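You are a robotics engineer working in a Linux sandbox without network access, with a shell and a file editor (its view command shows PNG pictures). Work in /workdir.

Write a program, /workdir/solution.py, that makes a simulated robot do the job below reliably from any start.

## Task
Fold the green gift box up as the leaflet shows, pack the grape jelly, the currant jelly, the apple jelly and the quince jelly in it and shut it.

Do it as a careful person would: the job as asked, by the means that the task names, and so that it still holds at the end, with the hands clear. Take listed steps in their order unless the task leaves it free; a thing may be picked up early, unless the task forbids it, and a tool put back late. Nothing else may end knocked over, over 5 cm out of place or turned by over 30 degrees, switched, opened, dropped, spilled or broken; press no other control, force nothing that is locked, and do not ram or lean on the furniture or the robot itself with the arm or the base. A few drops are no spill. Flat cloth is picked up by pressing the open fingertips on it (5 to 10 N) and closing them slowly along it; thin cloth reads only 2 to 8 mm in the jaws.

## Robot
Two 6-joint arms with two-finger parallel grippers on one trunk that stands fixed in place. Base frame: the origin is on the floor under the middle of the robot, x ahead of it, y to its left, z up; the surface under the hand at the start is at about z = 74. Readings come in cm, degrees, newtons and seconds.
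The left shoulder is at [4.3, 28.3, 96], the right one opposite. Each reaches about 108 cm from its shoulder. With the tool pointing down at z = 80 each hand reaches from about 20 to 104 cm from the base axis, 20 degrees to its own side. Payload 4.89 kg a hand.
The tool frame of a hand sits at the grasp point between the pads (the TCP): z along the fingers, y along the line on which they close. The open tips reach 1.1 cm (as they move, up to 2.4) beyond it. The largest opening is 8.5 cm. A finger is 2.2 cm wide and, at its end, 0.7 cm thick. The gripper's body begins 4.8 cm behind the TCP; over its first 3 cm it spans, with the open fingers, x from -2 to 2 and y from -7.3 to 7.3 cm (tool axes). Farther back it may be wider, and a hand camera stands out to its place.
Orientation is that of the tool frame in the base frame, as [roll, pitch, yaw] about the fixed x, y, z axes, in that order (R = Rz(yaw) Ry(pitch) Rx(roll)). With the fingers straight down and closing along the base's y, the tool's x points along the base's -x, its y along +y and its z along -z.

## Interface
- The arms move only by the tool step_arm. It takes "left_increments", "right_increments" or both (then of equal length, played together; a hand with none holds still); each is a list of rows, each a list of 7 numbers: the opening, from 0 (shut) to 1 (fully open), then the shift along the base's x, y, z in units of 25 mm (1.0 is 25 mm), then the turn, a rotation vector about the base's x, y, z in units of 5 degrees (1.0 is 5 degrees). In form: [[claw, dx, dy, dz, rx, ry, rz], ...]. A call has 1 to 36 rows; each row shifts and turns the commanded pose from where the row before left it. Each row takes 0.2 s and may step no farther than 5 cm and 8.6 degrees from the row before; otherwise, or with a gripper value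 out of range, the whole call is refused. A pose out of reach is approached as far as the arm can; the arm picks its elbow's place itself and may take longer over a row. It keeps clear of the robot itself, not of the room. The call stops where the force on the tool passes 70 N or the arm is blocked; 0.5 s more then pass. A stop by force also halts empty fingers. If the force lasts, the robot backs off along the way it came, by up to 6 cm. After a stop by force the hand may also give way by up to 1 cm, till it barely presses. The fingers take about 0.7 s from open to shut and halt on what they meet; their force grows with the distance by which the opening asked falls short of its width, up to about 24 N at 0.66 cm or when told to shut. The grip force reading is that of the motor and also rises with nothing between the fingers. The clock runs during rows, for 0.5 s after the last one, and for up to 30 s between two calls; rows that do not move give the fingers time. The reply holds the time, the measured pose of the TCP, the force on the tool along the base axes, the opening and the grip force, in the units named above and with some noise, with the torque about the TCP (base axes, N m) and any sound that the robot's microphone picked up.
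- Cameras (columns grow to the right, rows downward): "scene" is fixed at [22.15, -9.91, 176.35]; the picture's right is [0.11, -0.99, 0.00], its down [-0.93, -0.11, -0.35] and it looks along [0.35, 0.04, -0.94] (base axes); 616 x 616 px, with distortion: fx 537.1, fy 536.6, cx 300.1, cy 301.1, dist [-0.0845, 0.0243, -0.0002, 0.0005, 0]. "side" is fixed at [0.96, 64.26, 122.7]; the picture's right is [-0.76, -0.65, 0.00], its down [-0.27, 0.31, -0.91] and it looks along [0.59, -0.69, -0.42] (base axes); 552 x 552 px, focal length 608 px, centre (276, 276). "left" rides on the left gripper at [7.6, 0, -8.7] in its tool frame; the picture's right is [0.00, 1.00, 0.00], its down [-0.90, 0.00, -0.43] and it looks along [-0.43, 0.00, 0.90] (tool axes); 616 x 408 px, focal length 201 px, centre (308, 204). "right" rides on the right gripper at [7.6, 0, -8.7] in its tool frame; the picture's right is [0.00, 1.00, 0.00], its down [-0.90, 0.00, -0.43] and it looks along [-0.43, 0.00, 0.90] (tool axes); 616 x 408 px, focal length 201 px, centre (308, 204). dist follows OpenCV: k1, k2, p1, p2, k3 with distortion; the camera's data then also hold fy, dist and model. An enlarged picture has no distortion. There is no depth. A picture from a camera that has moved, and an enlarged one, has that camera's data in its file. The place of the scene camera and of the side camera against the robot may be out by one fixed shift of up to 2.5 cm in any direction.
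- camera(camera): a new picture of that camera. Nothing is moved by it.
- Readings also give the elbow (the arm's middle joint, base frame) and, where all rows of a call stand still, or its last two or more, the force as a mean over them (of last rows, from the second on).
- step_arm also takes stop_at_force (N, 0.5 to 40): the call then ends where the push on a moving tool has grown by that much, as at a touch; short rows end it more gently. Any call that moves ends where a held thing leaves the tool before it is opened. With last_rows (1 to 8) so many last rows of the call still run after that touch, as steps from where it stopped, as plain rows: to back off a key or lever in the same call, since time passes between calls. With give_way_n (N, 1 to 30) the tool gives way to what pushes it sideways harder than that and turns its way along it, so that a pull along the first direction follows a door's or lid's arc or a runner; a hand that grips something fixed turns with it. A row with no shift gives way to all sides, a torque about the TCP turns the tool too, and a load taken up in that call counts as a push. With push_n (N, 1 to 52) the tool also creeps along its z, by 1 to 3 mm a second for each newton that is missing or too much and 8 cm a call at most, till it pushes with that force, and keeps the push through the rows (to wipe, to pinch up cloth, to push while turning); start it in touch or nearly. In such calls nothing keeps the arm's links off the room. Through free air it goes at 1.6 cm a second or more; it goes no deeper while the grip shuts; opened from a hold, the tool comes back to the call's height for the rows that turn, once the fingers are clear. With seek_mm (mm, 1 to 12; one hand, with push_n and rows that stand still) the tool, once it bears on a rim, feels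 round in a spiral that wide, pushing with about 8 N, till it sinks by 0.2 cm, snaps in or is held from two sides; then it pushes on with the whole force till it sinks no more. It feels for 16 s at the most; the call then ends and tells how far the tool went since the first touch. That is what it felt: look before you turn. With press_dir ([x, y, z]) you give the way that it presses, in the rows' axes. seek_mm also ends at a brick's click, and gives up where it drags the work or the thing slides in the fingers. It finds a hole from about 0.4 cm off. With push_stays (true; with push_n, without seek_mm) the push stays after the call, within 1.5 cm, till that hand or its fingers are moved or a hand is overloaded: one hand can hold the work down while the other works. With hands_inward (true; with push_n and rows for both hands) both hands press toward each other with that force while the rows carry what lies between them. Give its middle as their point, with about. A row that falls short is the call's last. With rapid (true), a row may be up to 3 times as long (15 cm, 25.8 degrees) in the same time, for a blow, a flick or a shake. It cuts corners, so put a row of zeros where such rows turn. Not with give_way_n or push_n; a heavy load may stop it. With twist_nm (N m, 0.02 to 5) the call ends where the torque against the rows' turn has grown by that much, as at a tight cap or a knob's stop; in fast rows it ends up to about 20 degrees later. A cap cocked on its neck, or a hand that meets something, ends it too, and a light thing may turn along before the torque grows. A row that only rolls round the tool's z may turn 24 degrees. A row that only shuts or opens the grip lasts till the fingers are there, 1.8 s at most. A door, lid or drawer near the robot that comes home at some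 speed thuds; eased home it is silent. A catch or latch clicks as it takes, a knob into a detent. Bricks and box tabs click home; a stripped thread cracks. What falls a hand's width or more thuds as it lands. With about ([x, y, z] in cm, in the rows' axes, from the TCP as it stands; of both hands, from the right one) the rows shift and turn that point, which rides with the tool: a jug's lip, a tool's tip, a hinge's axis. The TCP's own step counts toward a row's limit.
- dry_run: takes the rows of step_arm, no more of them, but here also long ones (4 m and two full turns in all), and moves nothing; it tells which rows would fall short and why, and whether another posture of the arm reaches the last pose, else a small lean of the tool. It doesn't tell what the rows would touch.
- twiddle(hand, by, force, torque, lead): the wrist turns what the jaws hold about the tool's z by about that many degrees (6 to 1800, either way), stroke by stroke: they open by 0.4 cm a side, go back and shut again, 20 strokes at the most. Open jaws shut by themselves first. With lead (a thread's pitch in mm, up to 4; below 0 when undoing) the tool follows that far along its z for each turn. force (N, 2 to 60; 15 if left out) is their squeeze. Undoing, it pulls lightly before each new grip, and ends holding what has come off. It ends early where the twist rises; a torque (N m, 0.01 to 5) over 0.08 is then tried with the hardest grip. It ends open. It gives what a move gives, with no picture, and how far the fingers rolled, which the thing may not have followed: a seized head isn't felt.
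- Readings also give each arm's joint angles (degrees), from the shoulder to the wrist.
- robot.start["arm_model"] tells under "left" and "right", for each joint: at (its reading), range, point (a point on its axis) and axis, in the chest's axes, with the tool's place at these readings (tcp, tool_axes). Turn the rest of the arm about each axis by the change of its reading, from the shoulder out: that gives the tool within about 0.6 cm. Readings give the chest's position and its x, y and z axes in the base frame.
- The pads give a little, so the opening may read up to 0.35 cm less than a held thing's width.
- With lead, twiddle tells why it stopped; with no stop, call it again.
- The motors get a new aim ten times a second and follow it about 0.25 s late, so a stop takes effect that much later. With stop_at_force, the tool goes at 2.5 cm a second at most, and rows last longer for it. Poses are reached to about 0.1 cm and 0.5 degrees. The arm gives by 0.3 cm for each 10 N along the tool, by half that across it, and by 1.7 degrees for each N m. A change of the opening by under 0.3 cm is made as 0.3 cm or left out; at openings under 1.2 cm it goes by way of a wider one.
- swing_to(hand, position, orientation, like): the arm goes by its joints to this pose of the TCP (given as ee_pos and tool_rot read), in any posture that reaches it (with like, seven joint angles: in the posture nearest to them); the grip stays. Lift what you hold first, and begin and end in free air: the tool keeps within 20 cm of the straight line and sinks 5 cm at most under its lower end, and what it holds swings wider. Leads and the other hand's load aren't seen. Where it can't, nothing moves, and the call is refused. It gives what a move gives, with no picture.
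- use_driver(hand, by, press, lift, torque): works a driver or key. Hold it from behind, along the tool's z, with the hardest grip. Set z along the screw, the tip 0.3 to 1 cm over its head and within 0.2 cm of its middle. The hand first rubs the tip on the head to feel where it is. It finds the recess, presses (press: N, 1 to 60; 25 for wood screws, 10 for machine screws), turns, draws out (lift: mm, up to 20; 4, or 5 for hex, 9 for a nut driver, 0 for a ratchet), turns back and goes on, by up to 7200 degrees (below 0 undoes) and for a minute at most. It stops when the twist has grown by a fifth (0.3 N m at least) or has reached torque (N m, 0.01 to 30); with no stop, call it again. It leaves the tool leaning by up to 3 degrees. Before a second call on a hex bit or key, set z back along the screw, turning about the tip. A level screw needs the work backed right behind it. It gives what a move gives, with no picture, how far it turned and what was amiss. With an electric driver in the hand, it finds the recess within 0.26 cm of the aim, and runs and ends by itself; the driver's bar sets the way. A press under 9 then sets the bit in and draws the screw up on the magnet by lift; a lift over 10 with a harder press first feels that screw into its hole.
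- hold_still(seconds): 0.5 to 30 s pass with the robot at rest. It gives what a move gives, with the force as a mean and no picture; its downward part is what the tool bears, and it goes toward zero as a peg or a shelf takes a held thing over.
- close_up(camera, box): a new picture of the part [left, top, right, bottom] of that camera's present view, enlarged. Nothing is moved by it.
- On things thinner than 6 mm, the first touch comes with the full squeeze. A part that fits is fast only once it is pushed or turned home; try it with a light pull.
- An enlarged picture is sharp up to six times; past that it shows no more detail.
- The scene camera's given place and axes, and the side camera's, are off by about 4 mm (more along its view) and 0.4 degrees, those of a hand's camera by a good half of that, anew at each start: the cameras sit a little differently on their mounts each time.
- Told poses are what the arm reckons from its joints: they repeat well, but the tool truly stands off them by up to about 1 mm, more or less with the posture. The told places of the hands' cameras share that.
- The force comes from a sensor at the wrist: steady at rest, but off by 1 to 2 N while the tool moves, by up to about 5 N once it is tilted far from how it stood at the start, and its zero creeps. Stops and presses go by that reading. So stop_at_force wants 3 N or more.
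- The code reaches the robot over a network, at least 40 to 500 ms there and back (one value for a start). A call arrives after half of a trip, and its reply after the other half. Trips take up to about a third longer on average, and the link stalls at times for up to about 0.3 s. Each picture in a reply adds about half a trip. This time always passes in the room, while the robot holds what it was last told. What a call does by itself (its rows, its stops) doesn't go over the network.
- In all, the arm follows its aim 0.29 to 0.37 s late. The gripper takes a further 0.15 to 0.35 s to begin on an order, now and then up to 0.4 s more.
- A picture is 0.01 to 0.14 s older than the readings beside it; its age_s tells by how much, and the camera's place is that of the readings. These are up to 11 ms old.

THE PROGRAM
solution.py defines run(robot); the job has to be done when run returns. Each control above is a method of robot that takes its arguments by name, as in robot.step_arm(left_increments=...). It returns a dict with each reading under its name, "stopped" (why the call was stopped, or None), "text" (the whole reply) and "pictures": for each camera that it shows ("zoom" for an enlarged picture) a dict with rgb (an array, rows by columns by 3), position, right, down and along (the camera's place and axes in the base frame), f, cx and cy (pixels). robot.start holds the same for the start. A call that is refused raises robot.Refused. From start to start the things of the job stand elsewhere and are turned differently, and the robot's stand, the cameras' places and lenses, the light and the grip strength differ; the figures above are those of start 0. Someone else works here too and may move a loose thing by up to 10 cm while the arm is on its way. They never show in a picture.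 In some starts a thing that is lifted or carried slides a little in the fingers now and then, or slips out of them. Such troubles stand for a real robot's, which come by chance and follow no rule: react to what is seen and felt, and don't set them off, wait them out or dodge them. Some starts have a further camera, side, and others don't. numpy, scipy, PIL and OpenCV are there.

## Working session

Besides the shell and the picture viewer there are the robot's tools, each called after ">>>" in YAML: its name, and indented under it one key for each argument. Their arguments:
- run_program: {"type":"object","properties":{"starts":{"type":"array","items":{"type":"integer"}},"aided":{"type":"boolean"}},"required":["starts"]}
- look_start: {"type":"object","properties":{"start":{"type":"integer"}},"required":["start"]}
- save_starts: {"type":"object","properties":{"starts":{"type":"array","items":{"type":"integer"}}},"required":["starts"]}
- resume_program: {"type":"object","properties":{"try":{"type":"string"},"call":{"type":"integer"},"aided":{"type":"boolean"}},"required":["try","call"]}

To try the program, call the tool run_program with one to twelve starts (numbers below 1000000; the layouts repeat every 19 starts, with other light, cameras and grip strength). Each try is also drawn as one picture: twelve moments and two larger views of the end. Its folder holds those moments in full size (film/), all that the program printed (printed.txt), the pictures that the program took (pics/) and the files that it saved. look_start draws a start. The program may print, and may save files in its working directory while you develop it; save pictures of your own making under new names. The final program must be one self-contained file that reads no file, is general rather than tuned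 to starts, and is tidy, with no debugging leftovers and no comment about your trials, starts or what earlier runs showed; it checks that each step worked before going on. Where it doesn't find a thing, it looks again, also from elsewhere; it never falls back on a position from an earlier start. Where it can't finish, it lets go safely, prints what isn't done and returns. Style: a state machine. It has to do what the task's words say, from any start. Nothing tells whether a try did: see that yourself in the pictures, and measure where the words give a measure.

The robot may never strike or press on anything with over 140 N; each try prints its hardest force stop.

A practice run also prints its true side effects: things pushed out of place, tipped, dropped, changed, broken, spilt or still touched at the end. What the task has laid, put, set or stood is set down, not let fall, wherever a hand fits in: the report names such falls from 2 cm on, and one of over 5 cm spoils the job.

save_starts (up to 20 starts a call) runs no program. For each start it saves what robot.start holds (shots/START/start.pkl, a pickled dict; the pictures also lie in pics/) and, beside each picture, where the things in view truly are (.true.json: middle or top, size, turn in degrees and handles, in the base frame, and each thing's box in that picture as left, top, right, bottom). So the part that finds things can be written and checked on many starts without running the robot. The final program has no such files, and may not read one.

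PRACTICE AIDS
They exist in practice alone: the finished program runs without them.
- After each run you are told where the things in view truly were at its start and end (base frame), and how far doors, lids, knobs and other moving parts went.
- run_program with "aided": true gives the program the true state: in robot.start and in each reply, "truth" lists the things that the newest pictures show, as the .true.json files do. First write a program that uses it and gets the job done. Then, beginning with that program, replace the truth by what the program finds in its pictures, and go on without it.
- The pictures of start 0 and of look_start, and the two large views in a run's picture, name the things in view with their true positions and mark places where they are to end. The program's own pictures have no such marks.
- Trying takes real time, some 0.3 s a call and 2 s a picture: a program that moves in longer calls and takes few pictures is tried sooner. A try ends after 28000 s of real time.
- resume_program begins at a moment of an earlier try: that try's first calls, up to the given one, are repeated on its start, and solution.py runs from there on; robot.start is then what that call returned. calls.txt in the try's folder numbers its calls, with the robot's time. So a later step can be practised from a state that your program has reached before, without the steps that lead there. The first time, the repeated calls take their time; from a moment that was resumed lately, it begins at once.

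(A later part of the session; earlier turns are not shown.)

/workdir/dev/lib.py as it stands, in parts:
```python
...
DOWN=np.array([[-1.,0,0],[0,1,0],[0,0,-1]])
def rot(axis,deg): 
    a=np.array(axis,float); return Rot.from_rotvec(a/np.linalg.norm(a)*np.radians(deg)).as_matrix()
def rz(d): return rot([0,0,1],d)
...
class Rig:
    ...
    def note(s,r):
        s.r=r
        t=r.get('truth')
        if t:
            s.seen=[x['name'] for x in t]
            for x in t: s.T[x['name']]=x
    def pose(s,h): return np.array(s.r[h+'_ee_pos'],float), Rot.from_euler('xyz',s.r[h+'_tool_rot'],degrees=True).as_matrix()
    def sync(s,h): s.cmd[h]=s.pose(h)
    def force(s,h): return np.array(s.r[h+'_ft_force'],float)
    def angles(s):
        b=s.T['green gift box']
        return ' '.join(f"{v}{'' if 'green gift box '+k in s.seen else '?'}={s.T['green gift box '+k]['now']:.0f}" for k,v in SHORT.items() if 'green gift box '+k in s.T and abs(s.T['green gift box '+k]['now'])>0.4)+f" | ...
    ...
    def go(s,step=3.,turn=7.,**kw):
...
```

View /workdir/runs/003_start9/film.png

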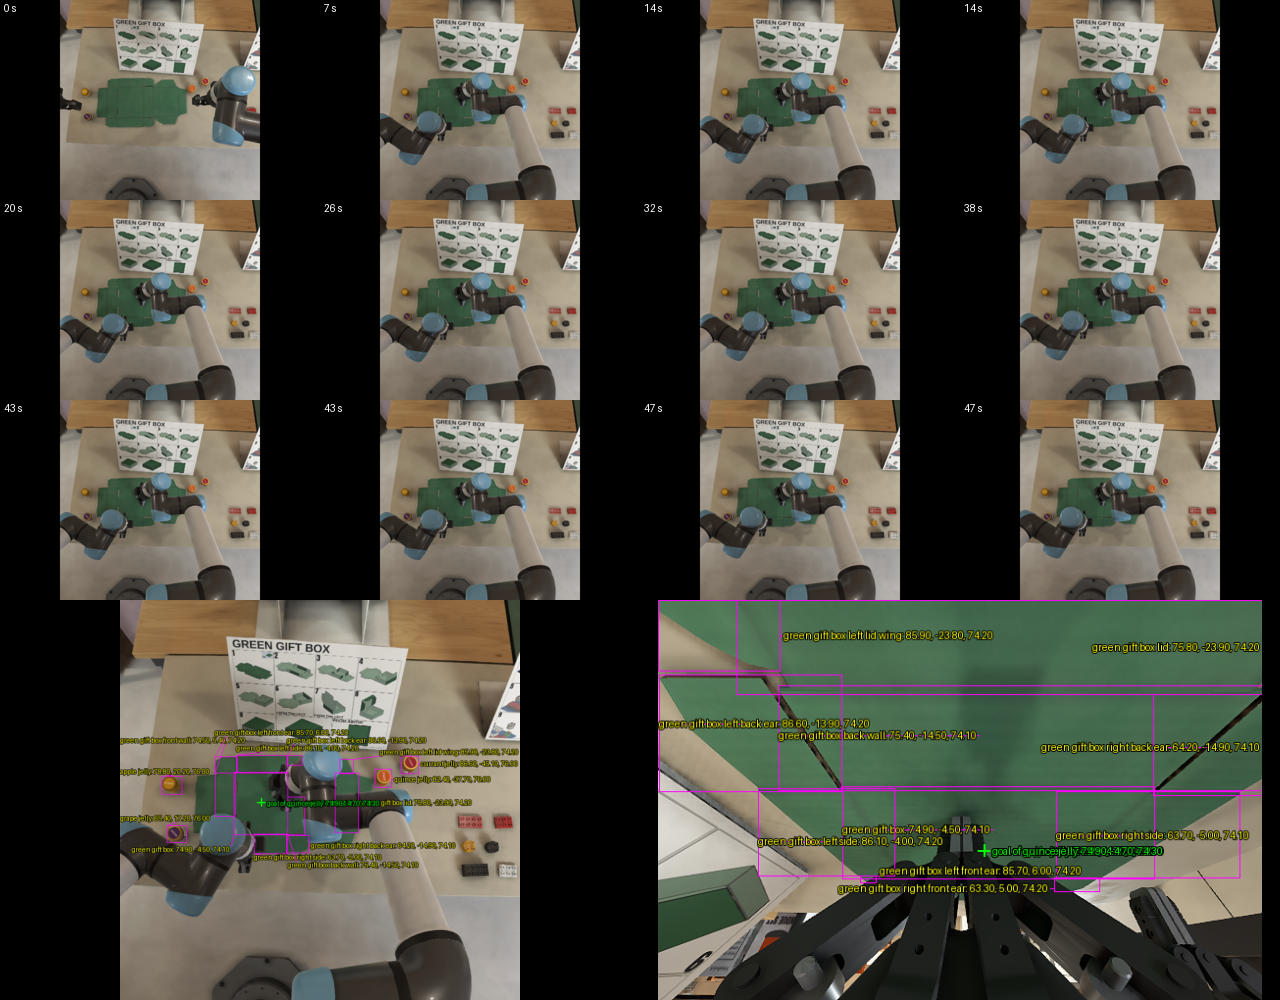

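```bash
cd /workdir; python3 - <<'EOF'
import re
s=open('dev/lib.py').read()
s=s.replace("        s.r=r\n        t=r.get","        s.r={**s.r,'stopped':None,'pictures':{},**r}\n        t=r.get")
open('dev/lib.py','w').write(s)
EOF
cat > dev/e2.py <<'EOF'
def run(robot):
    g=Rig(robot); b=g.T['green gift box']; C=np.array([*b['centre'][:2],74.]); B=rz(b['yaw'])
    W=lambda x,y,z: C+B@np.array([x,y,z])
    def show(tag,h): print(tag,(g.r['stopped'] or '')[:30],'p',B.T@(g.pose(h)[0]-C),'F',B.T@g.force(h),'Fh',B.T@g.force('right'),'w',g.r[h+'_width'],g.angles(),f"t={g.r['time']} dt={g.dt:.1f}")
    RH=rot(B@[1,0,0],-30)@rz(b['yaw']+180+90)@DOWN
    RL=rot(B@[0,1,0],6)@rz(b['yaw']+180+90)@DOWN
    RL=rot(B@[0,1,0],6)@rz(b['yaw']+180-90)@DOWN
    print(B.T@RL)
    tip=lambda p,R: p-R[:,2]*2.4
    # outer finger's pad edge
    sg=np.sign((B.T@RL)[0,1])
    pad=lambda p,R: p-R[:,2]*1.1-R[:,1]*sg*4.25
    g.go(right=[(tip(W(-3,5,2),RH),RH,0)],left=[(pad(W(14.4,-3,2),RL),RL,1)],step=4.5,turn=8.5)
    show('above','left')
    g.go(right=[(tip(W(-3,5,-1),RH),RH,0)],stop_at_force=5,step=.5); show('touch','right')
    g.go(right=[(g.cmd['right'][0],RH,0)]*3,push_n=20,push_stays=True,press_dir=[0,0,-1]); show('push','right')
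    g.go(left=[(pad(W(14.4,-3,-1),RL),RL,1)],stop_at_force=4,step=.3); show('touch','left')
    p=g.cmd['left'][0]+[0,0,.03]; z0=p[2]
    g.go(left=[(p,RL,1)]*2,push_n=6,press_dir=list(B@[-1,0,0])); show('in','left'); print(g.r['text'][-300:])
    for i in range(4):
        g.go(left=[(g.cmd['left'][0]+[0,0,.5],RL,1)],step=.125,push_n=6,press_dir=list(B@[-1,0,0])); show('up','left')
    g.note(robot.camera(camera='left'))
    g.note(robot.camera(camera='scene')); show('pic','left')
    g.note(robot.camera(camera='side')); show('pic','left')
EOF
cat dev/lib.py dev/e2.py > solution.py
cat > dev/last.sh <<'EOF'
#!/bin/bash
# print the newest run's output
d=$(ls -d /workdir/runs/* | tail -1); echo $d; cat $d/printed.txt | cut -c1-${1:-230}
EOF
chmod +x dev/last.sh
```

```text
(no output)
```

>>> run_program:
  starts: [9]
  aided: true

```text
start 9: the program ran to its end; ended at 18 s after 12 calls; force stops 0; side effects: jelly box is still touched; picture: runs/004_start9/film.png
truly, at the start (base frame, cm): green gift box middle [74.7, -4.5, 74.1], turned -177.0 degrees; grape jelly middle [65.4, 17.2, 76.0], turned 47.0 degrees; green gift box inside top [74.7, -4.7, 74.3], turned -177.0 degrees; currant jelly middle [86.6, -45.1, 76.0], turned -155.0 degrees; apple jelly middle [78.8, 20.2, 76.0], turned 85.0 degrees; quince jelly middle [82.4, -37.7, 76.0], turned 5.0 degrees; green gift box inner wall middle [74.0, 11.2, 74.1], turned to -0.0 degrees (shut 90.0, open 0.0); green gift box right front ear middle [63.1, 5.0, 74.1], turned to -0.0 degrees (shut 90.0, open 0.0); green gift box wall top middle [74.2, 8.3, 74.1], turned to -0.0 degrees (shut 90.0, open 0.0); green gift box lid flap middle [76.0, -32.9, 74.1], turned to 0.0 degrees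 (shut 90.0, open 0.0); green gift box front wall middle [74.3, 5.4, 74.1], turned to -0.0 degrees (shut 90.0, open 0.0); green gift box right lid wing middle [65.5, -24.7, 74.1], turned to 0.0 degrees (shut 90.0, open 0.0); green gift box lid middle [75.6, -23.9, 74.1], turned to 0.0 degrees (shut 90.0, open 0.0); yellow round brick middle [64.5, -60.7, 75.2], turned -86.0 degrees; green gift box right side middle [63.5, -5.0, 74.1], turned to -0.0 degrees (shut 90.0, open 0.0); green gift box left front ear middle [85.5, 6.0, 74.1], turned to -0.0 degrees (shut 90.0, open 0.0)
truly, at the end (base frame, cm): green gift box middle [74.8, -4.5, 74.1], turned -177.0 degrees; grape jelly middle [65.4, 17.2, 76.0], turned 47.0 degrees; green gift box inside top [74.8, -4.7, 74.3], turned -177.0 degrees; currant jelly middle [86.6, -45.1, 76.0], turned -155.0 degrees; apple jelly middle [78.8, 20.2, 76.0], turned 85.0 degrees; quince jelly middle [82.4, -37.7, 76.0], turned 5.0 degrees; green gift box back wall middle [75.3, -14.5, 74.1], turned to 0.0 degrees (shut 90.0, open 0.0); green gift box right side middle [63.6, -5.0, 74.2], turned to 0.0 degrees (shut 90.0, open 0.0); green gift box right front ear middle [63.2, 4.9, 74.2], turned to -0.0 degrees (shut 90.0, open 0.0); green gift box left back ear middle [86.5, -13.9, 74.1], turned to 0.0 degrees (shut 90.0, open 0.0); green gift box front wall middle [74.3, 5.4, 74.2], turned to 0.0 degrees (shut 90.0, open 0.0); green gift box left side middle [86.0, -4.0, 74.1], turned to 0.0 degrees (shut 90.0, open 0.0); green gift box wall top middle [74.2, 8.3, 74.2], turned to -0.0 degrees (shut 90.0, open 0.0); green gift box lid middle [75.7, -23.9, 74.2], turned to -0.0 degrees (shut 90.0, open 0.0); green gift box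 right back ear middle [64.1, -15.0, 74.2], turned to 0.0 degrees (shut 90.0, open 0.0); green gift box inner wall middle [74.1, 11.2, 74.2], turned to -0.0 degrees (shut 90.0, open 0.0)
truly, parts that move: green gift box inner wall turns from 90 (shut) to 0 (open) degrees: -0 at the start, -0 to -0 on the way, -0 at the end; green gift box right front ear turns from 90 (shut) to 0 (open) degrees: -0 at the start, -0 to -0 on the way, -0 at the end; green gift box wall top turns from 90 (shut) to 0 (open) degrees: -0 at the start, -0 to -0 on the way, -0 at the end; green gift box lid flap turns from 90 (shut) to 0 (open) degrees: 0 at the start, 0 to 0 on the way, 0 at the end; green gift box front wall turns from 90 (shut) to 0 (open) degrees: -0 at the start, -0 to -0 on the way, 0 at the end; green gift box right lid wing turns from 90 (shut) to 0 (open) degrees: 0 at the start, 0 to 0 on the way, 0 at the end; green gift box lid turns from 90 (shut) to 0 (open) degrees: 0 at the start, 0 to 0 on the way, -0 at the end; green gift box right side turns from 90 (shut) to 0 (open) degrees: -0 at the start, -0 to -0 on the way, 0 at the end
[[ 0.   -0.99 -0.1 ]
 [-1.   -0.    0.  ]
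 [-0.    0.1  -0.99]]
above  p [10.24 -3.05  3.58] F [-0.28 -1.59 -0.2 ] Fh [1.83 0.5  0.1 ] w 8.52  | [74.7, -4.5, 74.1] -177.0 t0 t=3.4 dt=3.6
touch stopped in row 5 (right hand): p [-3.01  6.14  2.86] F [ 1.9 -0.1  1.4] Fh [ 1.9 -0.1  1.4] w 0.0  | [74.7, -4.5, 74.1] -177.0 t0 t=5.1 dt=2.6
push  p [-3.03  6.14  2.81] F [ 7.3  -0.18 20.9 ] Fh [ 7.3  -0.18 20.9 ] w 0.0  | [74.8, -4.5, 74.1] -177.0 t0 t=6.5 dt=3.4
touch stopped in row 9 (left hand):  p [10.25 -3.09  1.55] F [ 0.3  -0.02  1.5 ] Fh [ 6.52  0.16 21.6 ] w 8.52  | [74.8, -4.5, 74.1] -177.0 t0 t=9.1 dt=4.8
in  p [ 9.95 -3.09  1.56] F [ 0.55 -1.03  0.2 ] Fh [ 6.02  0.29 21.1 ] w 8.52  | [74.8, -4.5, 74.1] -177.0 t0 t=10.4 dt=2.3
ht_gripper_force: 26.5
right_joint angles: [4.6, 52.2, 0.0, 76.6, 129.6, 59.7, -88.5]
right_elbow: [39.43, -38.61, 122.11]
left joints allow a turn about the tool's z of: [110.0, -230.0]
chest position: [-0.06, 0.0, 96.01]
chest axes: [[1.0, 0.0, 0.0007], [0.0, 1.0, -0.0001], [-0.0007, 0.0001, 1.0]]
up  p [ 9.27 -3.09  2.04] F [-0.02 -0.3  -0.2 ] Fh [ 5.92  0.29 20.7 ] w 8.52  | [74.8, -4.5, 74.1] -177.0 t0 t=12.1 dt=2.9
up  p [ 8.56 -3.07  2.54] F [ 0.36 -0.82  0.2 ] Fh [ 5.71  0.1  20.6 ] w 8.52  | [74.8, -4.5, 74.1] -177.0 t0 t=13.8 dt=2.6
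up  p [ 7.85 -3.07  3.02] F [-0.54 -0.77 -0.8 ] Fh [ 5.4  -0.08 20.7 ] w 8.52  | [74.8, -4.5, 74.1] -177.0 t0 t=15.5 dt=2.4
up  p [ 7.12 -3.08  3.53] F [-0.44 -0.68  0.1 ] Fh [ 4.09 -0.31 20.9 ] w 8.52  | [74.8, -4.5, 74.1] -177.0 t0 t=17.2 dt=4.0
pic  p [ 7.12 -3.08  3.53] F [-0.44 -0.68  0.1 ] Fh [ 4.09 -0.31 20.9 ] w 8.52  | [74.8, -4.5, 74.1] -177.0 t0 t=17.2 dt=4.0
pic  p [ 7.12 -3.08  3.53] F [-0.44 -0.68  0.1 ] Fh [ 4.09 -0.31 20.9 ] w 8.52  | [74.8, -4.5, 74.1] -177.0 t0 t=17.2 dt=4.0
```

```bash
cd /workdir; ls . dev runs; cat > dev/e3.py <<'EOF'
def run(robot):
    g=Rig(robot); b=g.T['green gift box']; C=np.array([*b['centre'][:2],74.]); B=rz(b['yaw'])
    W=lambda x,y,z: C+B@np.array([x,y,z])
    RH=rot(B@[1,0,0],-30)@rz(b['yaw']+180+90)@DOWN
    RL=rot(B@[0,1,0],6)@rz(b['yaw']+180-90)@DOWN
    tip=lambda p,R: p-R[:,2]*2.4
    sg=np.sign((B.T@RL)[0,1])
    pad=lambda p,R: p-R[:,2]*1.1-R[:,1]*sg*4.25
    def show(tag,h):
        p,R=g.pose(h); e=p+R[:,2]*1.1+R[:,1]*sg*4.25 if g.grip[h]>.5 else p+R[:,2]*2.4
        print(tag,(g.r['stopped'] or '')[:12],'e',B.T@(e-C),'F',B.T@g.force(h),'Fh',B.T@g.force('right'),g.angles(),f"t={g.r['time']}")
    g.go(right=[(tip(W(-3,5,2),RH),RH,0)],left=[(pad(W(14.4,-3,2),RL),RL,1)],step=4.5,turn=8.5)
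    g.go(right=[(tip(W(-3,5,-1),RH),RH,0)],stop_at_force=5,step=.5); show('touch','right')
    g.go(right=[(g.cmd['right'][0],RH,0)]*3,push_n=20,push_stays=True,press_dir=[0,0,-1]); show('push','right')
    g.go(left=[(pad(W(14.4,-3,-1),RL),RL,1)],stop_at_force=4,step=.3); show('touch','left')
    p=g.cmd['left'][0]+[0,0,.03]
    g.go(left=[(p,RL,1),(p+B@[-1.5,0,0],RL,1)],stop_at_force=4,step=.2); show('in','left')
    g.go(left=[(g.cmd['left'][0],RL,1)]*3,push_n=6,press_dir=list(B@[-1,0,0])); show('in','left')
    for i in range(4):
        g.go(left=[(g.cmd['left'][0]+[0,0,.5],RL,1)],step=.125,push_n=6,press_dir=list(B@[-1,0,0])); show('up','left')
    g.note(robot.camera(camera='left'))
    g.note(robot.camera(camera='side')); show('pic','left')
EOF
cat dev/lib.py dev/e3.py > solution.py
```

```text
.:
all.png
dev
pics
runs
shots
solution.py
start0

dev:
e1.py
e2.py
last.sh
lib.py
o.png
util.py

runs:
002_start0
003_start9
004_start9
```

>>> run_program:
  starts: [9]
  aided: true

```text
start 9: the program ran to its end; ended at 20 s after 12 calls; force stops 0; side effects: jelly box is still touched; picture: runs/005_start9/film.png
truly, at the start (base frame, cm): green gift box middle [74.7, -4.5, 74.1], turned -177.0 degrees; grape jelly middle [65.4, 17.2, 76.0], turned 47.0 degrees; green gift box inside top [74.7, -4.7, 74.3], turned -177.0 degrees; currant jelly middle [86.6, -45.1, 76.0], turned -155.0 degrees; apple jelly middle [78.8, 20.2, 76.0], turned 85.0 degrees; quince jelly middle [82.4, -37.7, 76.0], turned 5.0 degrees; green gift box inner wall middle [74.0, 11.2, 74.1], turned to -0.0 degrees (shut 90.0, open 0.0); green gift box right front ear middle [63.1, 5.0, 74.1], turned to -0.0 degrees (shut 90.0, open 0.0); green gift box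 wall top middle [74.2, 8.3, 74.1], turned to -0.0 degrees (shut 90.0, open 0.0); green gift box lid flap middle [76.0, -32.9, 74.1], turned to 0.0 degrees (shut 90.0, open 0.0); green gift box front wall middle [74.3, 5.4, 74.1], turned to -0.0 degrees (shut 90.0, open 0.0); green gift box right lid wing middle [65.5, -24.7, 74.1], turned to 0.0 degrees (shut 90.0, open 0.0); green gift box lid middle [75.6, -23.9, 74.1], turned to 0.0 degrees (shut 90.0, open 0.0); yellow round brick middle [64.5, -60.7, 75.2], turned -86.0 degrees; green gift box right side middle [63.5, -5.0, 74.1], turned to -0.0 degrees (shut 90.0, open 0.0); green gift box left front ear middle [85.5, 6.0, 74.1], turned to -0.0 degrees (shut 90.0, open 0.0)
truly, at the end (base frame, cm): green gift box middle [75.0, -4.6, 74.1], turned -178.0 degrees; grape jelly middle [65.4, 17.2, 76.0], turned 47.0 degrees; green gift box inside top [75.0, -4.7, 74.3], turned -178.0 degrees; currant jelly middle [86.6, -45.1, 76.0], turned -155.0 degrees; apple jelly middle [78.8, 20.2, 76.0], turned 85.0 degrees; quince jelly middle [82.4, -37.7, 76.0], turned 5.0 degrees; green gift box right side middle [63.8, -5.0, 74.2], turned to 0.0 degrees (shut 90.0, open 0.0); green gift box back wall middle [75.4, -14.5, 74.2], turned to 0.0 degrees (shut 90.0, open 0.0); green gift box right front ear middle [63.4, 5.0, 74.2], turned to 0.0 degrees (shut 90.0, open 0.0); green gift box left back ear middle [86.6, -14.0, 74.2], turned to 0.0 degrees (shut 90.0, open 0.0); green gift box left side middle [86.2, -4.1, 74.2], turned to 0.0 degrees (shut 90.0, open 0.0); green gift box front wall middle [74.6, 5.4, 74.2], turned to -0.0 degrees (shut 90.0, open 0.0); green gift box wall top middle [74.5, 8.3, 74.2],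 turned to 0.0 degrees (shut 90.0, open 0.0); green gift box right back ear middle [64.2, -14.9, 74.2], turned to 0.0 degrees (shut 90.0, open 0.0); green gift box lid middle [75.8, -24.0, 74.2], turned to -0.0 degrees (shut 90.0, open 0.0); green gift box inner wall middle [74.4, 11.1, 74.2], turned to -0.0 degrees (shut 90.0, open 0.0)
truly, parts that move: green gift box inner wall turns from 90 (shut) to 0 (open) degrees: -0 at the start, -0 to -0 on the way, -0 at the end; green gift box right front ear turns from 90 (shut) to 0 (open) degrees: -0 at the start, -0 to -0 on the way, 0 at the end; green gift box wall top turns from 90 (shut) to 0 (open) degrees: -0 at the start, -0 to -0 on the way, 0 at the end; green gift box lid flap turns from 90 (shut) to 0 (open) degrees: 0 at the start, 0 to 0 on the way, 0 at the end; green gift box front wall turns from 90 (shut) to 0 (open) degrees: -0 at the start, -0 to -0 on the way, -0 at the end; green gift box right lid wing turns from 90 (shut) to 0 (open) degrees: 0 at the start, 0 to 0 on the way, 0 at the end; green gift box lid turns from 90 (shut) to 0 (open) degrees: 0 at the start, 0 to 0 on the way, -0 at the end; green gift box right side turns from 90 (shut) to 0 (open) degrees: -0 at the start, -0 to 8.7 on the way, 0 at the end
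touch stopped in r e [-3.02  4.93  0.78] F [ 1.9 -0.1  1.4] Fh [ 1.9 -0.1  1.4]  | [74.7, -4.5, 74.1] -177.0 t0 t=5.1
push  e [-3.03  4.93  0.74] F [ 7.3  -0.18 20.9 ] Fh [ 7.3  -0.18 20.9 ]  | [74.8, -4.5, 74.1] -177.0 t0 t=6.5
touch stopped in r e [14.37 -3.07  0.03] F [ 0.3  -0.02  1.5 ] Fh [ 6.52  0.16 21.6 ]  | [74.8, -4.5, 74.1] -177.0 t0 t=9.1
in stopped in r e [13.61 -3.09  0.08] F [-0.12 -0.29 -0.2 ] Fh [ 3.81  0.1  20.4 ]  | [74.9, -4.5, 74.1] -178.0 t0 t=11.5
in  e [13.42 -3.13  0.03] F [ 6.59 -2.25  1.  ] Fh [ 2.61  0.16 19.9 ]  | [74.9, -4.5, 74.1] -178.0 t0 t=13.0
up  e [13.38 -3.1   0.42] F [ 5.49 -4.09 -0.7 ] Fh [ 1.81  0.11 19.4 ] Rs=4 | [74.9, -4.5, 74.1] -178.0 t0 t=14.7
up  e [13.31 -3.08  0.8 ] F [ 5.95 -3.12 -1.8 ] Fh [ 1.07 -0.56 19.3 ] Rs=9 | [75.0, -4.5, 74.1] -178.0 t0 t=16.4
up  e [12.97 -3.05  1.5 ] F [-0.2  -0.09  0.  ] Fh [ 0.88 -0.35 19.4 ]  | [75.0, -4.6, 74.1] -178.0 t0 t=18.1
up  e [12.32 -3.09  1.95] F [-0.4   0.02  0.  ] Fh [ 0.69 -0.14 19.9 ]  | [75.0, -4.6, 74.1] -178.0 t0 t=19.7
pic  e [12.32 -3.09  1.95] F [-0.4   0.02  0.  ] Fh [ 0.69 -0.14 19.9 ]  | [75.0, -4.6, 74.1] -178.0 t0 t=19.7
```

```bash
cd /workdir; cat >> dev/lib.py <<'EOF'

def ext(g): return 1.1+np.sqrt(5.715**2-(3.76-4.25*(1-g))**2)-4.30-0.09*(1-g)
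class Job(Rig):
    def __init__(s,robot):
        super().__init__(robot); s.frame()
        s.F,s.L=('left','right') if s.B[1,1]<0 else ('right','left')
    def frame(s):
        b=s.T['green gift box']; s.C=np.array([*b['centre'][:2],74.]); s.B=rz(b['yaw'])
    def W(s,p): return s.C+s.B@np.array(p,float)
    def ori(s,cam,lean=(0,0)):
        """camera side at angle cam in box frame; wrist leans by lean degrees toward box (x,y)"""
        R=rz(cam+180)@DOWN; a=np.hypot(*lean)
        if a>0: R=rot([-lean[1],lean[0],0],a)@R
        return s.B@R
    def at(s,p,R,g=0,off=(0,0)):
        return (s.W(p)-R@np.array([off[0],off[1],ext(g)]),R,g)
    def tip(s,h):
        p,R=s.pose(h); return s.B.T@(p+R[:,2]*ext(s.r[h+'_width']/8.53)-s.C)
    def show(s,tag,h):
        o='left' if h=='right' else 'right'
        print(tag,(s.r['stopped'] or '')[:60 if s.r['stopped'] and 'as was asked' not in s.r['stopped'] else 4],'e',s.tip(h),'F',(s.B.T@s.force(h)).round(1),'Fo',(s.B.T@s.force(o)).round(1),s.angles(),f"t={s.r['time']}",[l for l in s.r['text'].split('\n') if 'sound' in l or 'click' in l or 'heard' in l] or '')
    def mv(s,h,*w,**kw): return s.go(**{h:list(w)},**kw)
    def rel(s,h,d,**kw): return s.mv(h,(s.cmd[h][0]+s.B@np.array(d,float),s.cmd[h][1]),**kw)
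    def pic(s,c): s.note(s.robot.camera(camera=c))
    def zoom(s,c,p,size):
        cam=s.robot.start['pictures'][c]; d=s.W(p)-cam['position']; z=d@cam['along']
        u=cam['f']*(d@cam['right'])/z+cam['cx']; v=cam['f']*(d@cam['down'])/z+cam['cy']; r=cam['f']*size/z/2
        s.note(s.robot.close_up(camera=c,box=[int(u-r),int(v-r),int(u+r),int(v+r)]))
EOF
cat > dev/e4.py <<'EOF'
def run(robot):
    g=Job(robot); F,L=g.F,g.L
    RH=g.ori(90,(0,32)); RP=g.ori(0)
    g.go(**{L:[g.at((-3,2,2),RH,.8)],F:[g.at((15.5,-1,2),RP,0)]},step=4.5,turn=8.5)
    g.mv(L,g.at((-3,2,-1),RH,.8),stop_at_force=5,step=.5); g.show('touch',L)
    g.mv(L,*[g.cmd[L]]*3,push_n=35,push_stays=True,press_dir=[0,0,-1]); g.show('push',L)
    g.mv(F,g.at((15.5,-1,-1),RP,0),stop_at_force=4,step=.3); g.show('touch',F)
    g.rel(F,(-1.5,0,.03),stop_at_force=5,step=.2); g.show('in',F)
    IN=list(g.B@[-1,0,0])
    g.mv(F,*[g.cmd[F]]*4,push_n=12,press_dir=IN); g.show('in',F)
    th=0
    for t2 in (6,12,18,26,36):
        a,b=np.radians([th,t2]); th=t2
        g.rel(F,(5.1*(np.cos(b)-np.cos(a)),0,5.1*(np.sin(b)-np.sin(a))),step=.2,push_n=12 if t2<20 else 9,press_dir=IN); g.show('up',F)
    g.zoom('side',(8,0,6),30)
    g.rel(F,(2,0,0),step=1); g.show('release',F)
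    g.pic(F); g.show('pic',F)
EOF
cat dev/lib.py dev/e4.py > solution.py
```

```text
(no output)
```

>>> run_program:
  starts: [9]
  aided: true

```text
start 9: the program ran to its end; ended at 24 s after 14 calls; force stops 0; side effects: jelly box is still touched; picture: runs/006_start9/film.png
truly, at the start (base frame, cm): green gift box middle [74.7, -4.5, 74.1], turned -177.0 degrees; grape jelly middle [65.4, 17.2, 76.0], turned 47.0 degrees; green gift box inside top [74.7, -4.7, 74.3], turned -177.0 degrees; currant jelly middle [86.6, -45.1, 76.0], turned -155.0 degrees; apple jelly middle [78.8, 20.2, 76.0], turned 85.0 degrees; quince jelly middle [82.4, -37.7, 76.0], turned 5.0 degrees; green gift box inner wall middle [74.0, 11.2, 74.1], turned to -0.0 degrees (shut 90.0, open 0.0); green gift box right front ear middle [63.1, 5.0, 74.1], turned to -0.0 degrees (shut 90.0, open 0.0); green gift box wall top middle [74.2, 8.3, 74.1], turned to -0.0 degrees (shut 90.0, open 0.0); green gift box lid flap middle [76.0, -32.9, 74.1], turned to 0.0 degrees (shut 90.0, open 0.0); green gift box front wall middle [74.3, 5.4, 74.1], turned to -0.0 degrees (shut 90.0, open 0.0); green gift box right lid wing middle [65.5, -24.7, 74.1], turned to 0.0 degrees (shut 90.0, open 0.0); green gift box lid middle [75.6, -23.9, 74.1], turned to 0.0 degrees (shut 90.0, open 0.0); yellow round brick middle [64.5, -60.7, 75.2], turned -86.0 degrees; green gift box right side middle [63.5, -5.0, 74.1], turned to -0.0 degrees (shut 90.0, open 0.0); green gift box left front ear middle [85.5, 6.0, 74.1], turned to -0.0 degrees (shut 90.0, open 0.0)
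truly, at the end (base frame, cm): green gift box middle [74.9, -4.5, 74.1], turned -178.0 degrees; grape jelly middle [65.4, 17.2, 76.0], turned 47.0 degrees; green gift box inside top [74.9, -4.7, 74.3], turned -178.0 degrees; currant jelly middle [86.6, -45.1, 76.0], turned -155.0 degrees; apple jelly middle [78.8, 20.2, 76.0], turned 85.0 degrees; quince jelly middle [82.4, -37.7, 76.0], turned 5.0 degrees; green gift box right side middle [63.7, -5.0, 74.2], turned to 0.1 degrees (shut 90.0, open 0.0); green gift box back wall middle [75.3, -14.5, 74.1], turned to 0.0 degrees (shut 90.0, open 0.0); green gift box left side middle [86.1, -4.1, 74.2], turned to 0.0 degrees (shut 90.0, open 0.0); green gift box right front ear middle [63.3, 5.0, 74.2], turned to 0.0 degrees (shut 90.0, open 0.0); green gift box left back ear middle [86.5, -14.0, 74.2], turned to 0.0 degrees (shut 90.0, open 0.0); green gift box right back ear middle [64.1, -14.9, 74.2], turned to 0.0 degrees (shut 90.0, open 0.0); green gift box front wall middle [74.5, 5.4, 74.2], turned to 0.0 degrees (shut 90.0, open 0.0); green gift box left front ear middle [85.7, 5.9, 74.2], turned to 0.0 degrees (shut 90.0, open 0.0); green gift box wall top middle [74.4, 8.3, 74.2], turned to -0.0 degrees (shut 90.0, open 0.0); green gift box lid middle [75.7, -23.9, 74.2], turned to -0.0 degrees (shut 90.0, open 0.0)
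truly, parts that move: green gift box inner wall turns from 90 (shut) to 0 (open) degrees: -0 at the start, -0 to -0 on the way, -0 at the end; green gift box right front ear turns from 90 (shut) to 0 (open) degrees: -0 at the start, -0 to -0 on the way, 0 at the end; green gift box wall top turns from 90 (shut) to 0 (open) degrees: -0 at the start, -0 to -0 on the way, -0 at the end; green gift box lid flap turns from 90 (shut) to 0 (open) degrees: 0 at the start, 0 to 0 on the way, 0 at the end; green gift box front wall turns from 90 (shut) to 0 (open) degrees: -0 at the start, -0 to -0 on the way, 0 at the end; green gift box right lid wing turns from 90 (shut) to 0 (open) degrees: 0 at the start, 0 to 0 on the way, 0 at the end; green gift box lid turns from 90 (shut) to 0 (open) degrees: 0 at the start, 0 to 0 on the way, -0 at the end; green gift box right side turns from 90 (shut) to 0 (open) degrees: -0 at the start, -0 to 9.7 on the way, 0.1 at the end
touch stop e [-2.93  2.02  0.8 ] F [2.5 0.2 1.6] Fo [-0.5 -1.2  0.2]  | [74.7, -4.5, 74.1] -177.0 t0 t=5.1 
push  e [-3.04  2.05  0.77] F [ 6.2 -0.2 30.7] Fo [-0.6 -1.3  0.2]  | [74.7, -4.5, 74.1] -177.0 t0 t=7.2 
touch stop e [15.59 -1.03 -0.  ] F [0.3 0.2 2. ] Fo [ 6.8 -0.7 34.1]  | [74.7, -4.5, 74.1] -177.0 t0 t=9.8 
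in stop e [15.44 -1.06 -0.01] F [-1.4 -0.1  1.7] Fo [ 6.6 -0.4 34.4]  | [74.7, -4.5, 74.1] -177.0 t0 t=11.1 
in  e [14.75 -0.98 -0.  ] F [12.2 -1.2  5.7] Fo [ 5.6 -0.7 33.6]  | [74.8, -4.5, 74.1] -177.0 t0 t=12.8 
up  e [14.69 -1.    0.31] F [10.2 -0.9 -0.6] Fo [ 3.8 -0.7 33.5] Rs=3 | [74.8, -4.5, 74.1] -177.0 t0 t=14.3 
up  e [14.58 -1.02  0.87] F [ 9.3 -0.7 -1.5] Fo [ 3.1 -0.8 33.5] Rs=10 | [74.9, -4.5, 74.1] -178.0 t0 t=15.8 
up  e [13.97 -1.    1.52] F [-0.2  0.2  0. ] Fo [ 3.7 -0.4 34.1]  | [74.9, -4.5, 74.1] -178.0 t0 t=17.2 
up  e [12.62 -1.02  2.23] F [-0.2  0.2  0.3] Fo [ 3.8 -0.2 33.8]  | [74.9, -4.5, 74.1] -178.0 t0 t=18.9 
up  e [10.85 -0.93  2.94] F [ 0.2 -0.4  0.5] Fo [ 3.3 -0.6 33.4]  | [74.9, -4.5, 74.1] -178.0 t0 t=20.8 
release  e [12.71 -0.98  2.92] F [-1.  -0.4  0.4] Fo [ 3.8 -0.7 34. ]  | [74.9, -4.5, 74.1] -178.0 t0 t=23.4 
pic  e [12.71 -0.98  2.92] F [-1.  -0.4  0.4] Fo [ 3.8 -0.7 34. ]  | [74.9, -4.5, 74.1] -178.0 t0 t=23.4
```

```bash
cd /workdir; ls runs/006_start9/pics runs/005_start9/pics; python3 -c "
import cv2,glob,numpy as np
a=cv2.imread(glob.glob('runs/006_start9/pics/*zoom.png')[0]); b=cv2.imread(sorted(glob.glob('runs/006_start9/pics/*left.png'))[-1])
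b=cv2.resize(b[100:330,200:416],None,fx=a.shape[0]/230,fy=a.shape[0]/230)[:a.shape[0]]
cv2.imwrite('dev/o.png',np.clip(np.hstack([a,b])*1.5,0,255).astype(np.uint8))"
```

```text
runs/005_start9/pics:
000_left.json
000_left.png
000_right.json
000_right.png
000_scene.json
000_scene.png
000_side.json
000_side.png
014_left.json
014_left.png
015_side.json
015_side.png

runs/006_start9/pics:
000_left.json
000_left.png
000_right.json
000_right.png
000_scene.json
000_scene.png
000_side.json
000_side.png
015_zoom.json
015_zoom.png
018_left.json
018_left.png
```

View /workdir/dev/o.png

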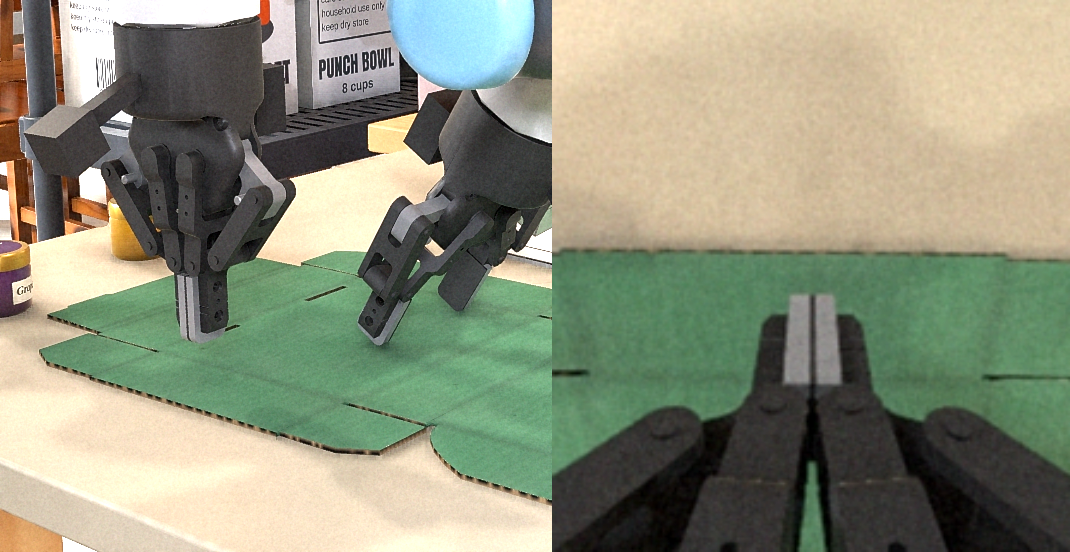

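```bash
cd /workdir; cat > dev/e5.py <<'EOF'
def run(robot):
    g=Job(robot); F,L=g.F,g.L
    RH=g.ori(90,(0,32)); RP=g.ori(0)
    g.go(**{L:[g.at((-3,2,2),RH,.8)],F:[g.at((15.5,-1,2),RP,0)]},step=4.5,turn=8.5)
    g.mv(L,g.at((-3,2,-1),RH,.8),stop_at_force=5,step=.5)
    g.mv(L,*[g.cmd[L]]*3,push_n=35,push_stays=True,press_dir=[0,0,-1]); g.show('push',L)
    IN=list(g.B@[-1,0,0])
    def trial(name,R,gr,off,mode,top=30,n=8):
        g.sync(F)
        g.mv(F,(g.cmd[F][0]+[0,0,1],g.cmd[F][1]),g.at((14.3,-1,4),R,gr,off),g.at((14.3,-1,.6),R,gr,off),turn=8.5)
        g.mv(F,g.at((14.3,-1,-1),R,gr,off),stop_at_force=4,step=.2); g.show(name+' touch',F)
        g.rel(F,(0,0,.03))
        g.rel(F,(-1.5,0,0),stop_at_force=9,step=.15); g.show('in',F)
        p0=g.cmd[F][0].copy()
        arc=lambda pre:[(p0+g.B@[(5.1-pre)*np.cos(a)-5.1,0,(5.1-pre)*np.sin(a)],R) for a in np.radians(np.linspace(0,top,n+1))]
        if mode=='push':
            g.mv(F,*[g.cmd[F]]*3,*arc(0)[1:],push_n=12,press_dir=IN)
        else: g.mv(F,*arc(mode))
        g.show('up',F)
        g.rel(F,(2,0,0),step=1); g.show('release',F)
        return abs(g.T['green gift box right side']['now'])>3
    if trial('A',RP,0,(-1.1,0),'push'): return
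    if trial('B',RP,0,(-1.1,0),.3): return
    R=g.ori(-90,(3,0)); sg=np.sign((g.B.T@R)[0,1])
    if trial('C',R,.6,(0,sg*2.55),'push'): return
    if trial('D',g.ori(0,(-8,0)),0,(-1.1,0),'push'): return
EOF
cat dev/lib.py dev/e5.py > solution.py
```

```text
(no output)
```

>>> run_program:
  starts: [9]
  aided: true

```text
start 9: the program ran to its end; ended at 58 s after 27 calls; force stops 0; side effects: jelly box is still touched; picture: runs/007_start9/film.png
truly, at the start (base frame, cm): green gift box middle [74.7, -4.5, 74.1], turned -177.0 degrees; grape jelly middle [65.4, 17.2, 76.0], turned 47.0 degrees; green gift box inside top [74.7, -4.7, 74.3], turned -177.0 degrees; currant jelly middle [86.6, -45.1, 76.0], turned -155.0 degrees; apple jelly middle [78.8, 20.2, 76.0], turned 85.0 degrees; quince jelly middle [82.4, -37.7, 76.0], turned 5.0 degrees; green gift box inner wall middle [74.0, 11.2, 74.1], turned to -0.0 degrees (shut 90.0, open 0.0); green gift box right front ear middle [63.1, 5.0, 74.1], turned to -0.0 degrees (shut 90.0, open 0.0); green gift box wall top middle [74.2, 8.3, 74.1], turned to -0.0 degrees (shut 90.0, open 0.0); green gift box lid flap middle [76.0, -32.9, 74.1], turned to 0.0 degrees (shut 90.0, open 0.0); green gift box front wall middle [74.3, 5.4, 74.1], turned to -0.0 degrees (shut 90.0, open 0.0); green gift box right lid wing middle [65.5, -24.7, 74.1], turned to 0.0 degrees (shut 90.0, open 0.0); green gift box lid middle [75.6, -23.9, 74.1], turned to 0.0 degrees (shut 90.0, open 0.0); yellow round brick middle [64.5, -60.7, 75.2], turned -86.0 degrees; green gift box right side middle [63.5, -5.0, 74.1], turned to -0.0 degrees (shut 90.0, open 0.0); green gift box left front ear middle [85.5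, 6.0, 74.1], turned to -0.0 degrees (shut 90.0, open 0.0)
truly, at the end (base frame, cm): green gift box middle [75.0, -4.5, 74.1], turned -178.0 degrees; grape jelly middle [65.4, 17.2, 76.0], turned 47.0 degrees; green gift box inside top [75.0, -4.7, 74.3], turned -178.0 degrees; currant jelly middle [86.6, -45.1, 76.0], turned -155.0 degrees; apple jelly middle [78.8, 20.2, 76.0], turned 85.0 degrees; quince jelly middle [82.4, -37.7, 76.0], turned 5.0 degrees; green gift box right side middle [63.8, -5.0, 74.2], turned to 0.0 degrees (shut 90.0, open 0.0); green gift box back wall middle [75.4, -14.5, 74.2], turned to 0.0 degrees (shut 90.0, open 0.0); green gift box left side middle [86.2, -4.0, 74.2], turned to 0.0 degrees (shut 90.0, open 0.0); green gift box left back ear middle [86.6, -14.0, 74.2], turned to 0.0 degrees (shut 90.0, open 0.0); green gift box right front ear middle [63.4, 5.0, 74.2], turned to 0.0 degrees (shut 90.0, open 0.0); green gift box right back ear middle [64.2, -14.9, 74.2], turned to 0.0 degrees (shut 90.0, open 0.0); green gift box front wall middle [74.5, 5.4, 74.2], turned to 0.0 degrees (shut 90.0, open 0.0); green gift box left front ear middle [85.7, 5.9, 74.2], turned to 0.0 degrees (shut 90.0, open 0.0); green gift box wall top middle [74.4, 8.3, 74.2], turned to -0.0 degrees (shut 90.0, open 0.0); green gift box lid middle [75.8, -23.9, 74.2], turned to -0.0 degrees (shut 90.0, open 0.0)
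truly, parts that move: green gift box inner wall turns from 90 (shut) to 0 (open) degrees: -0 at the start, -0 to -0 on the way, -0 at the end; green gift box right front ear turns from 90 (shut) to 0 (open) degrees: -0 at the start, -0 to -0 on the way, 0 at the end; green gift box wall top turns from 90 (shut) to 0 (open) degrees: -0 at the start, -0 to -0 on the way, -0 at the end; green gift box lid flap turns from 90 (shut) to 0 (open) degrees: 0 at the start, 0 to 0 on the way, 0 at the end; green gift box front wall turns from 90 (shut) to 0 (open) degrees: -0 at the start, -0 to -0 on the way, 0 at the end; green gift box right lid wing turns from 90 (shut) to 0 (open) degrees: 0 at the start, 0 to 0 on the way, 0 at the end; green gift box lid turns from 90 (shut) to 0 (open) degrees: 0 at the start, 0 to 0 on the way, -0 at the end; green gift box right side turns from 90 (shut) to 0 (open) degrees: -0 at the start, -0 to -0 on the way, 0 at the end
push  e [-3.05  2.04  0.77] F [ 5.9  0.3 30.7] Fo [-0.7 -1.3  0.2]  | [74.7, -4.5, 74.1] -177.0 t0 t=7.3 
A touch stop e [15.32 -0.96 -0.01] F [0.5 0.1 2.2] Fo [ 6.9 -0.3 34.4]  | [74.8, -4.5, 74.1] -177.0 t0 t=11.7 
in stop e [14.74 -1.02  0.02] F [ 1.2 -0.4  0.4] Fo [ 6.1 -0.3 34.5]  | [74.8, -4.5, 74.1] -177.0 t0 t=15.2 
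up  e [13.19 -0.99  2.53] F [-0.2 -0.3  0. ] Fo [ 4.3 -0.1 34.2]  | [74.9, -4.5, 74.1] -178.0 t0 t=18.3 
release  e [15.17 -1.03  2.56] F [-0.7 -0.5  0.4] Fo [ 3.6 -0.3 34. ]  | [74.9, -4.5, 74.1] -178.0 t0 t=19.6 
B touch stop e [15.39 -0.97 -0.  ] F [0.4 0.1 1.8] Fo [ 4.6 -0.3 34.2]  | [74.9, -4.5, 74.1] -178.0 t0 t=23.1 
in stop e [14.65 -0.98 -0.01] F [ 2.2 -0.   1.1] Fo [ 4.  -0.1 34.1]  | [74.9, -4.5, 74.1] -178.0 t0 t=26.8 
up  e [13.64 -0.99  2.4 ] F [ 0.1 -0.2  0. ] Fo [ 4.   0.2 34.1]  | [74.9, -4.5, 74.1] -178.0 t0 t=29.5 
release  e [15.64 -1.06  2.38] F [-1.   0.3  0.8] Fo [ 4.2  0.3 34.5]  | [74.9, -4.5, 74.1] -178.0 t0 t=30.8 
C touch stop e [11.78 -0.94  0.16] F [ 1.  -0.8  2.1] Fo [ 4.2 -0.2 34.4]  | [74.9, -4.5, 74.1] -178.0 t0 t=36.3 
in  e [10.4  -0.86  0.39] F [2.6 0.4 5. ] Fo [ 4.1 -0.  34.1]  | [74.9, -4.5, 74.1] -178.0 t0 t=40.3 
up  e [ 6.92 -0.93  2.73] F [-0.3  0.   0.9] Fo [ 4.2 -0.1 34.1]  | [74.9, -4.5, 74.1] -177.0 t0 t=43.4 
release  e [ 8.88 -0.95  2.69] F [-1.2 -0.6 -0.5] Fo [ 4.1 -0.4 34. ]  | [74.9, -4.5, 74.1] -177.0 t0 t=44.7 
D touch stop e [15.43 -0.88  0.13] F [0.3 0.5 1.9] Fo [ 4.1 -0.5 34.4]  | [74.9, -4.5, 74.1] -177.0 t0 t=50.2 
in stop e [14.64 -0.92  0.17] F [ 2.1 -0.3  1.2] Fo [ 4.6 -0.4 34.3]  | [74.9, -4.5, 74.1] -177.0 t0 t=53.9 
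up  e [13.23 -0.9   2.71] F [ 0.4 -0.6  0.2] Fo [ 4.2 -0.3 33.7]  | [75.0, -4.5, 74.1] -178.0 t0 t=57.0 
release  e [15.22 -0.97  2.74] F [-0.5 -0.1  0.5] Fo [ 4.2 -0.5 34.1]  | [75.0, -4.5, 74.1] -178.0 t0 t=58.2
```

```bash
cd /workdir; cat > dev/e6.py <<'EOF'
def run(robot):
    g=Job(robot); F,L=g.F,g.L
    RH=g.ori(90,(0,32)); RP=g.ori(0)
    g.go(**{L:[g.at((-3,2,2),RH,.8)],F:[g.at((15.5,-1,2),RP,0)]},step=4.5,turn=8.5)
    g.mv(L,g.at((-3,2,-1),RH,.8),stop_at_force=5,step=.5)
    g.mv(L,*[g.cmd[L]]*3,push_n=48,push_stays=True,press_dir=[0,0,-1]); g.show('push',L)
    def show(tag,R):
        p,Rm=g.pose(F); f=g.B.T@np.array(g.r.get(F+'_mean force',g.force(F))); a=g.T['green gift box right side']['now']; c,s=np.cos(np.radians(a)),np.sin(np.radians(a))
        print(f"{tag} e {g.tip(F)} d {g.B.T@(g.cmd[F][0]-p)} F {f.round(1)} rad {f[0]*c+f[2]*s:.1f} tan {f[0]*s-f[2]*c:.1f} ang {a} edge z {5.13*s:.2f} tilt {(g.B.T@Rot.from_matrix(Rm@R.T).as_rotvec(degrees=True)).round(1)} T {(g.B.T@np.array(g.r[F+'_wrist_torque'])).round(2)} {g.T['green gift box']['centre']}")
        return a
    def trial(name,R,gr,off,N):
        g.sync(F)
        g.mv(F,(g.cmd[F][0]+[0,0,1],g.cmd[F][1]),g.at((14.3,-1,4),R,gr,off),g.at((14.3,-1,.6),R,gr,off),turn=8.5)
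        g.mv(F,g.at((14.3,-1,-1),R,gr,off),stop_at_force=4,step=.2); show(name+' touch',R)
        g.rel(F,(-.6,0,0),step=.2); show('in',R)
        for i in range(6):
            if (g.B.T@g.force(F))[0]>N: break
            g.rel(F,(-.15,0,0)); show('in',R)
        p0=g.cmd[F][0].copy()
        for a in np.radians([3,6,9,11,13,15,17,19,22,25,30,36]):
            g.mv(F,(p0+g.B@[4.7*np.cos(a)-4.7,0,4.7*np.sin(a)],R))
            if show('up',R)<1 and a>.1: break
        g.rel(F,(2,0,0),step=1); g.show('release',F)
        return abs(g.T['green gift box right side']['now'])>3
    R=g.ori(-90,(3.5,0)); sg=np.sign((g.B.T@R)[0,1])
    if trial('C',R,1,(0,sg*4.26),17): return
    if trial('A',RP,0,(-1.1,0),17): return
EOF
cat dev/lib.py dev/e6.py > solution.py
```

```text
(no output)
```

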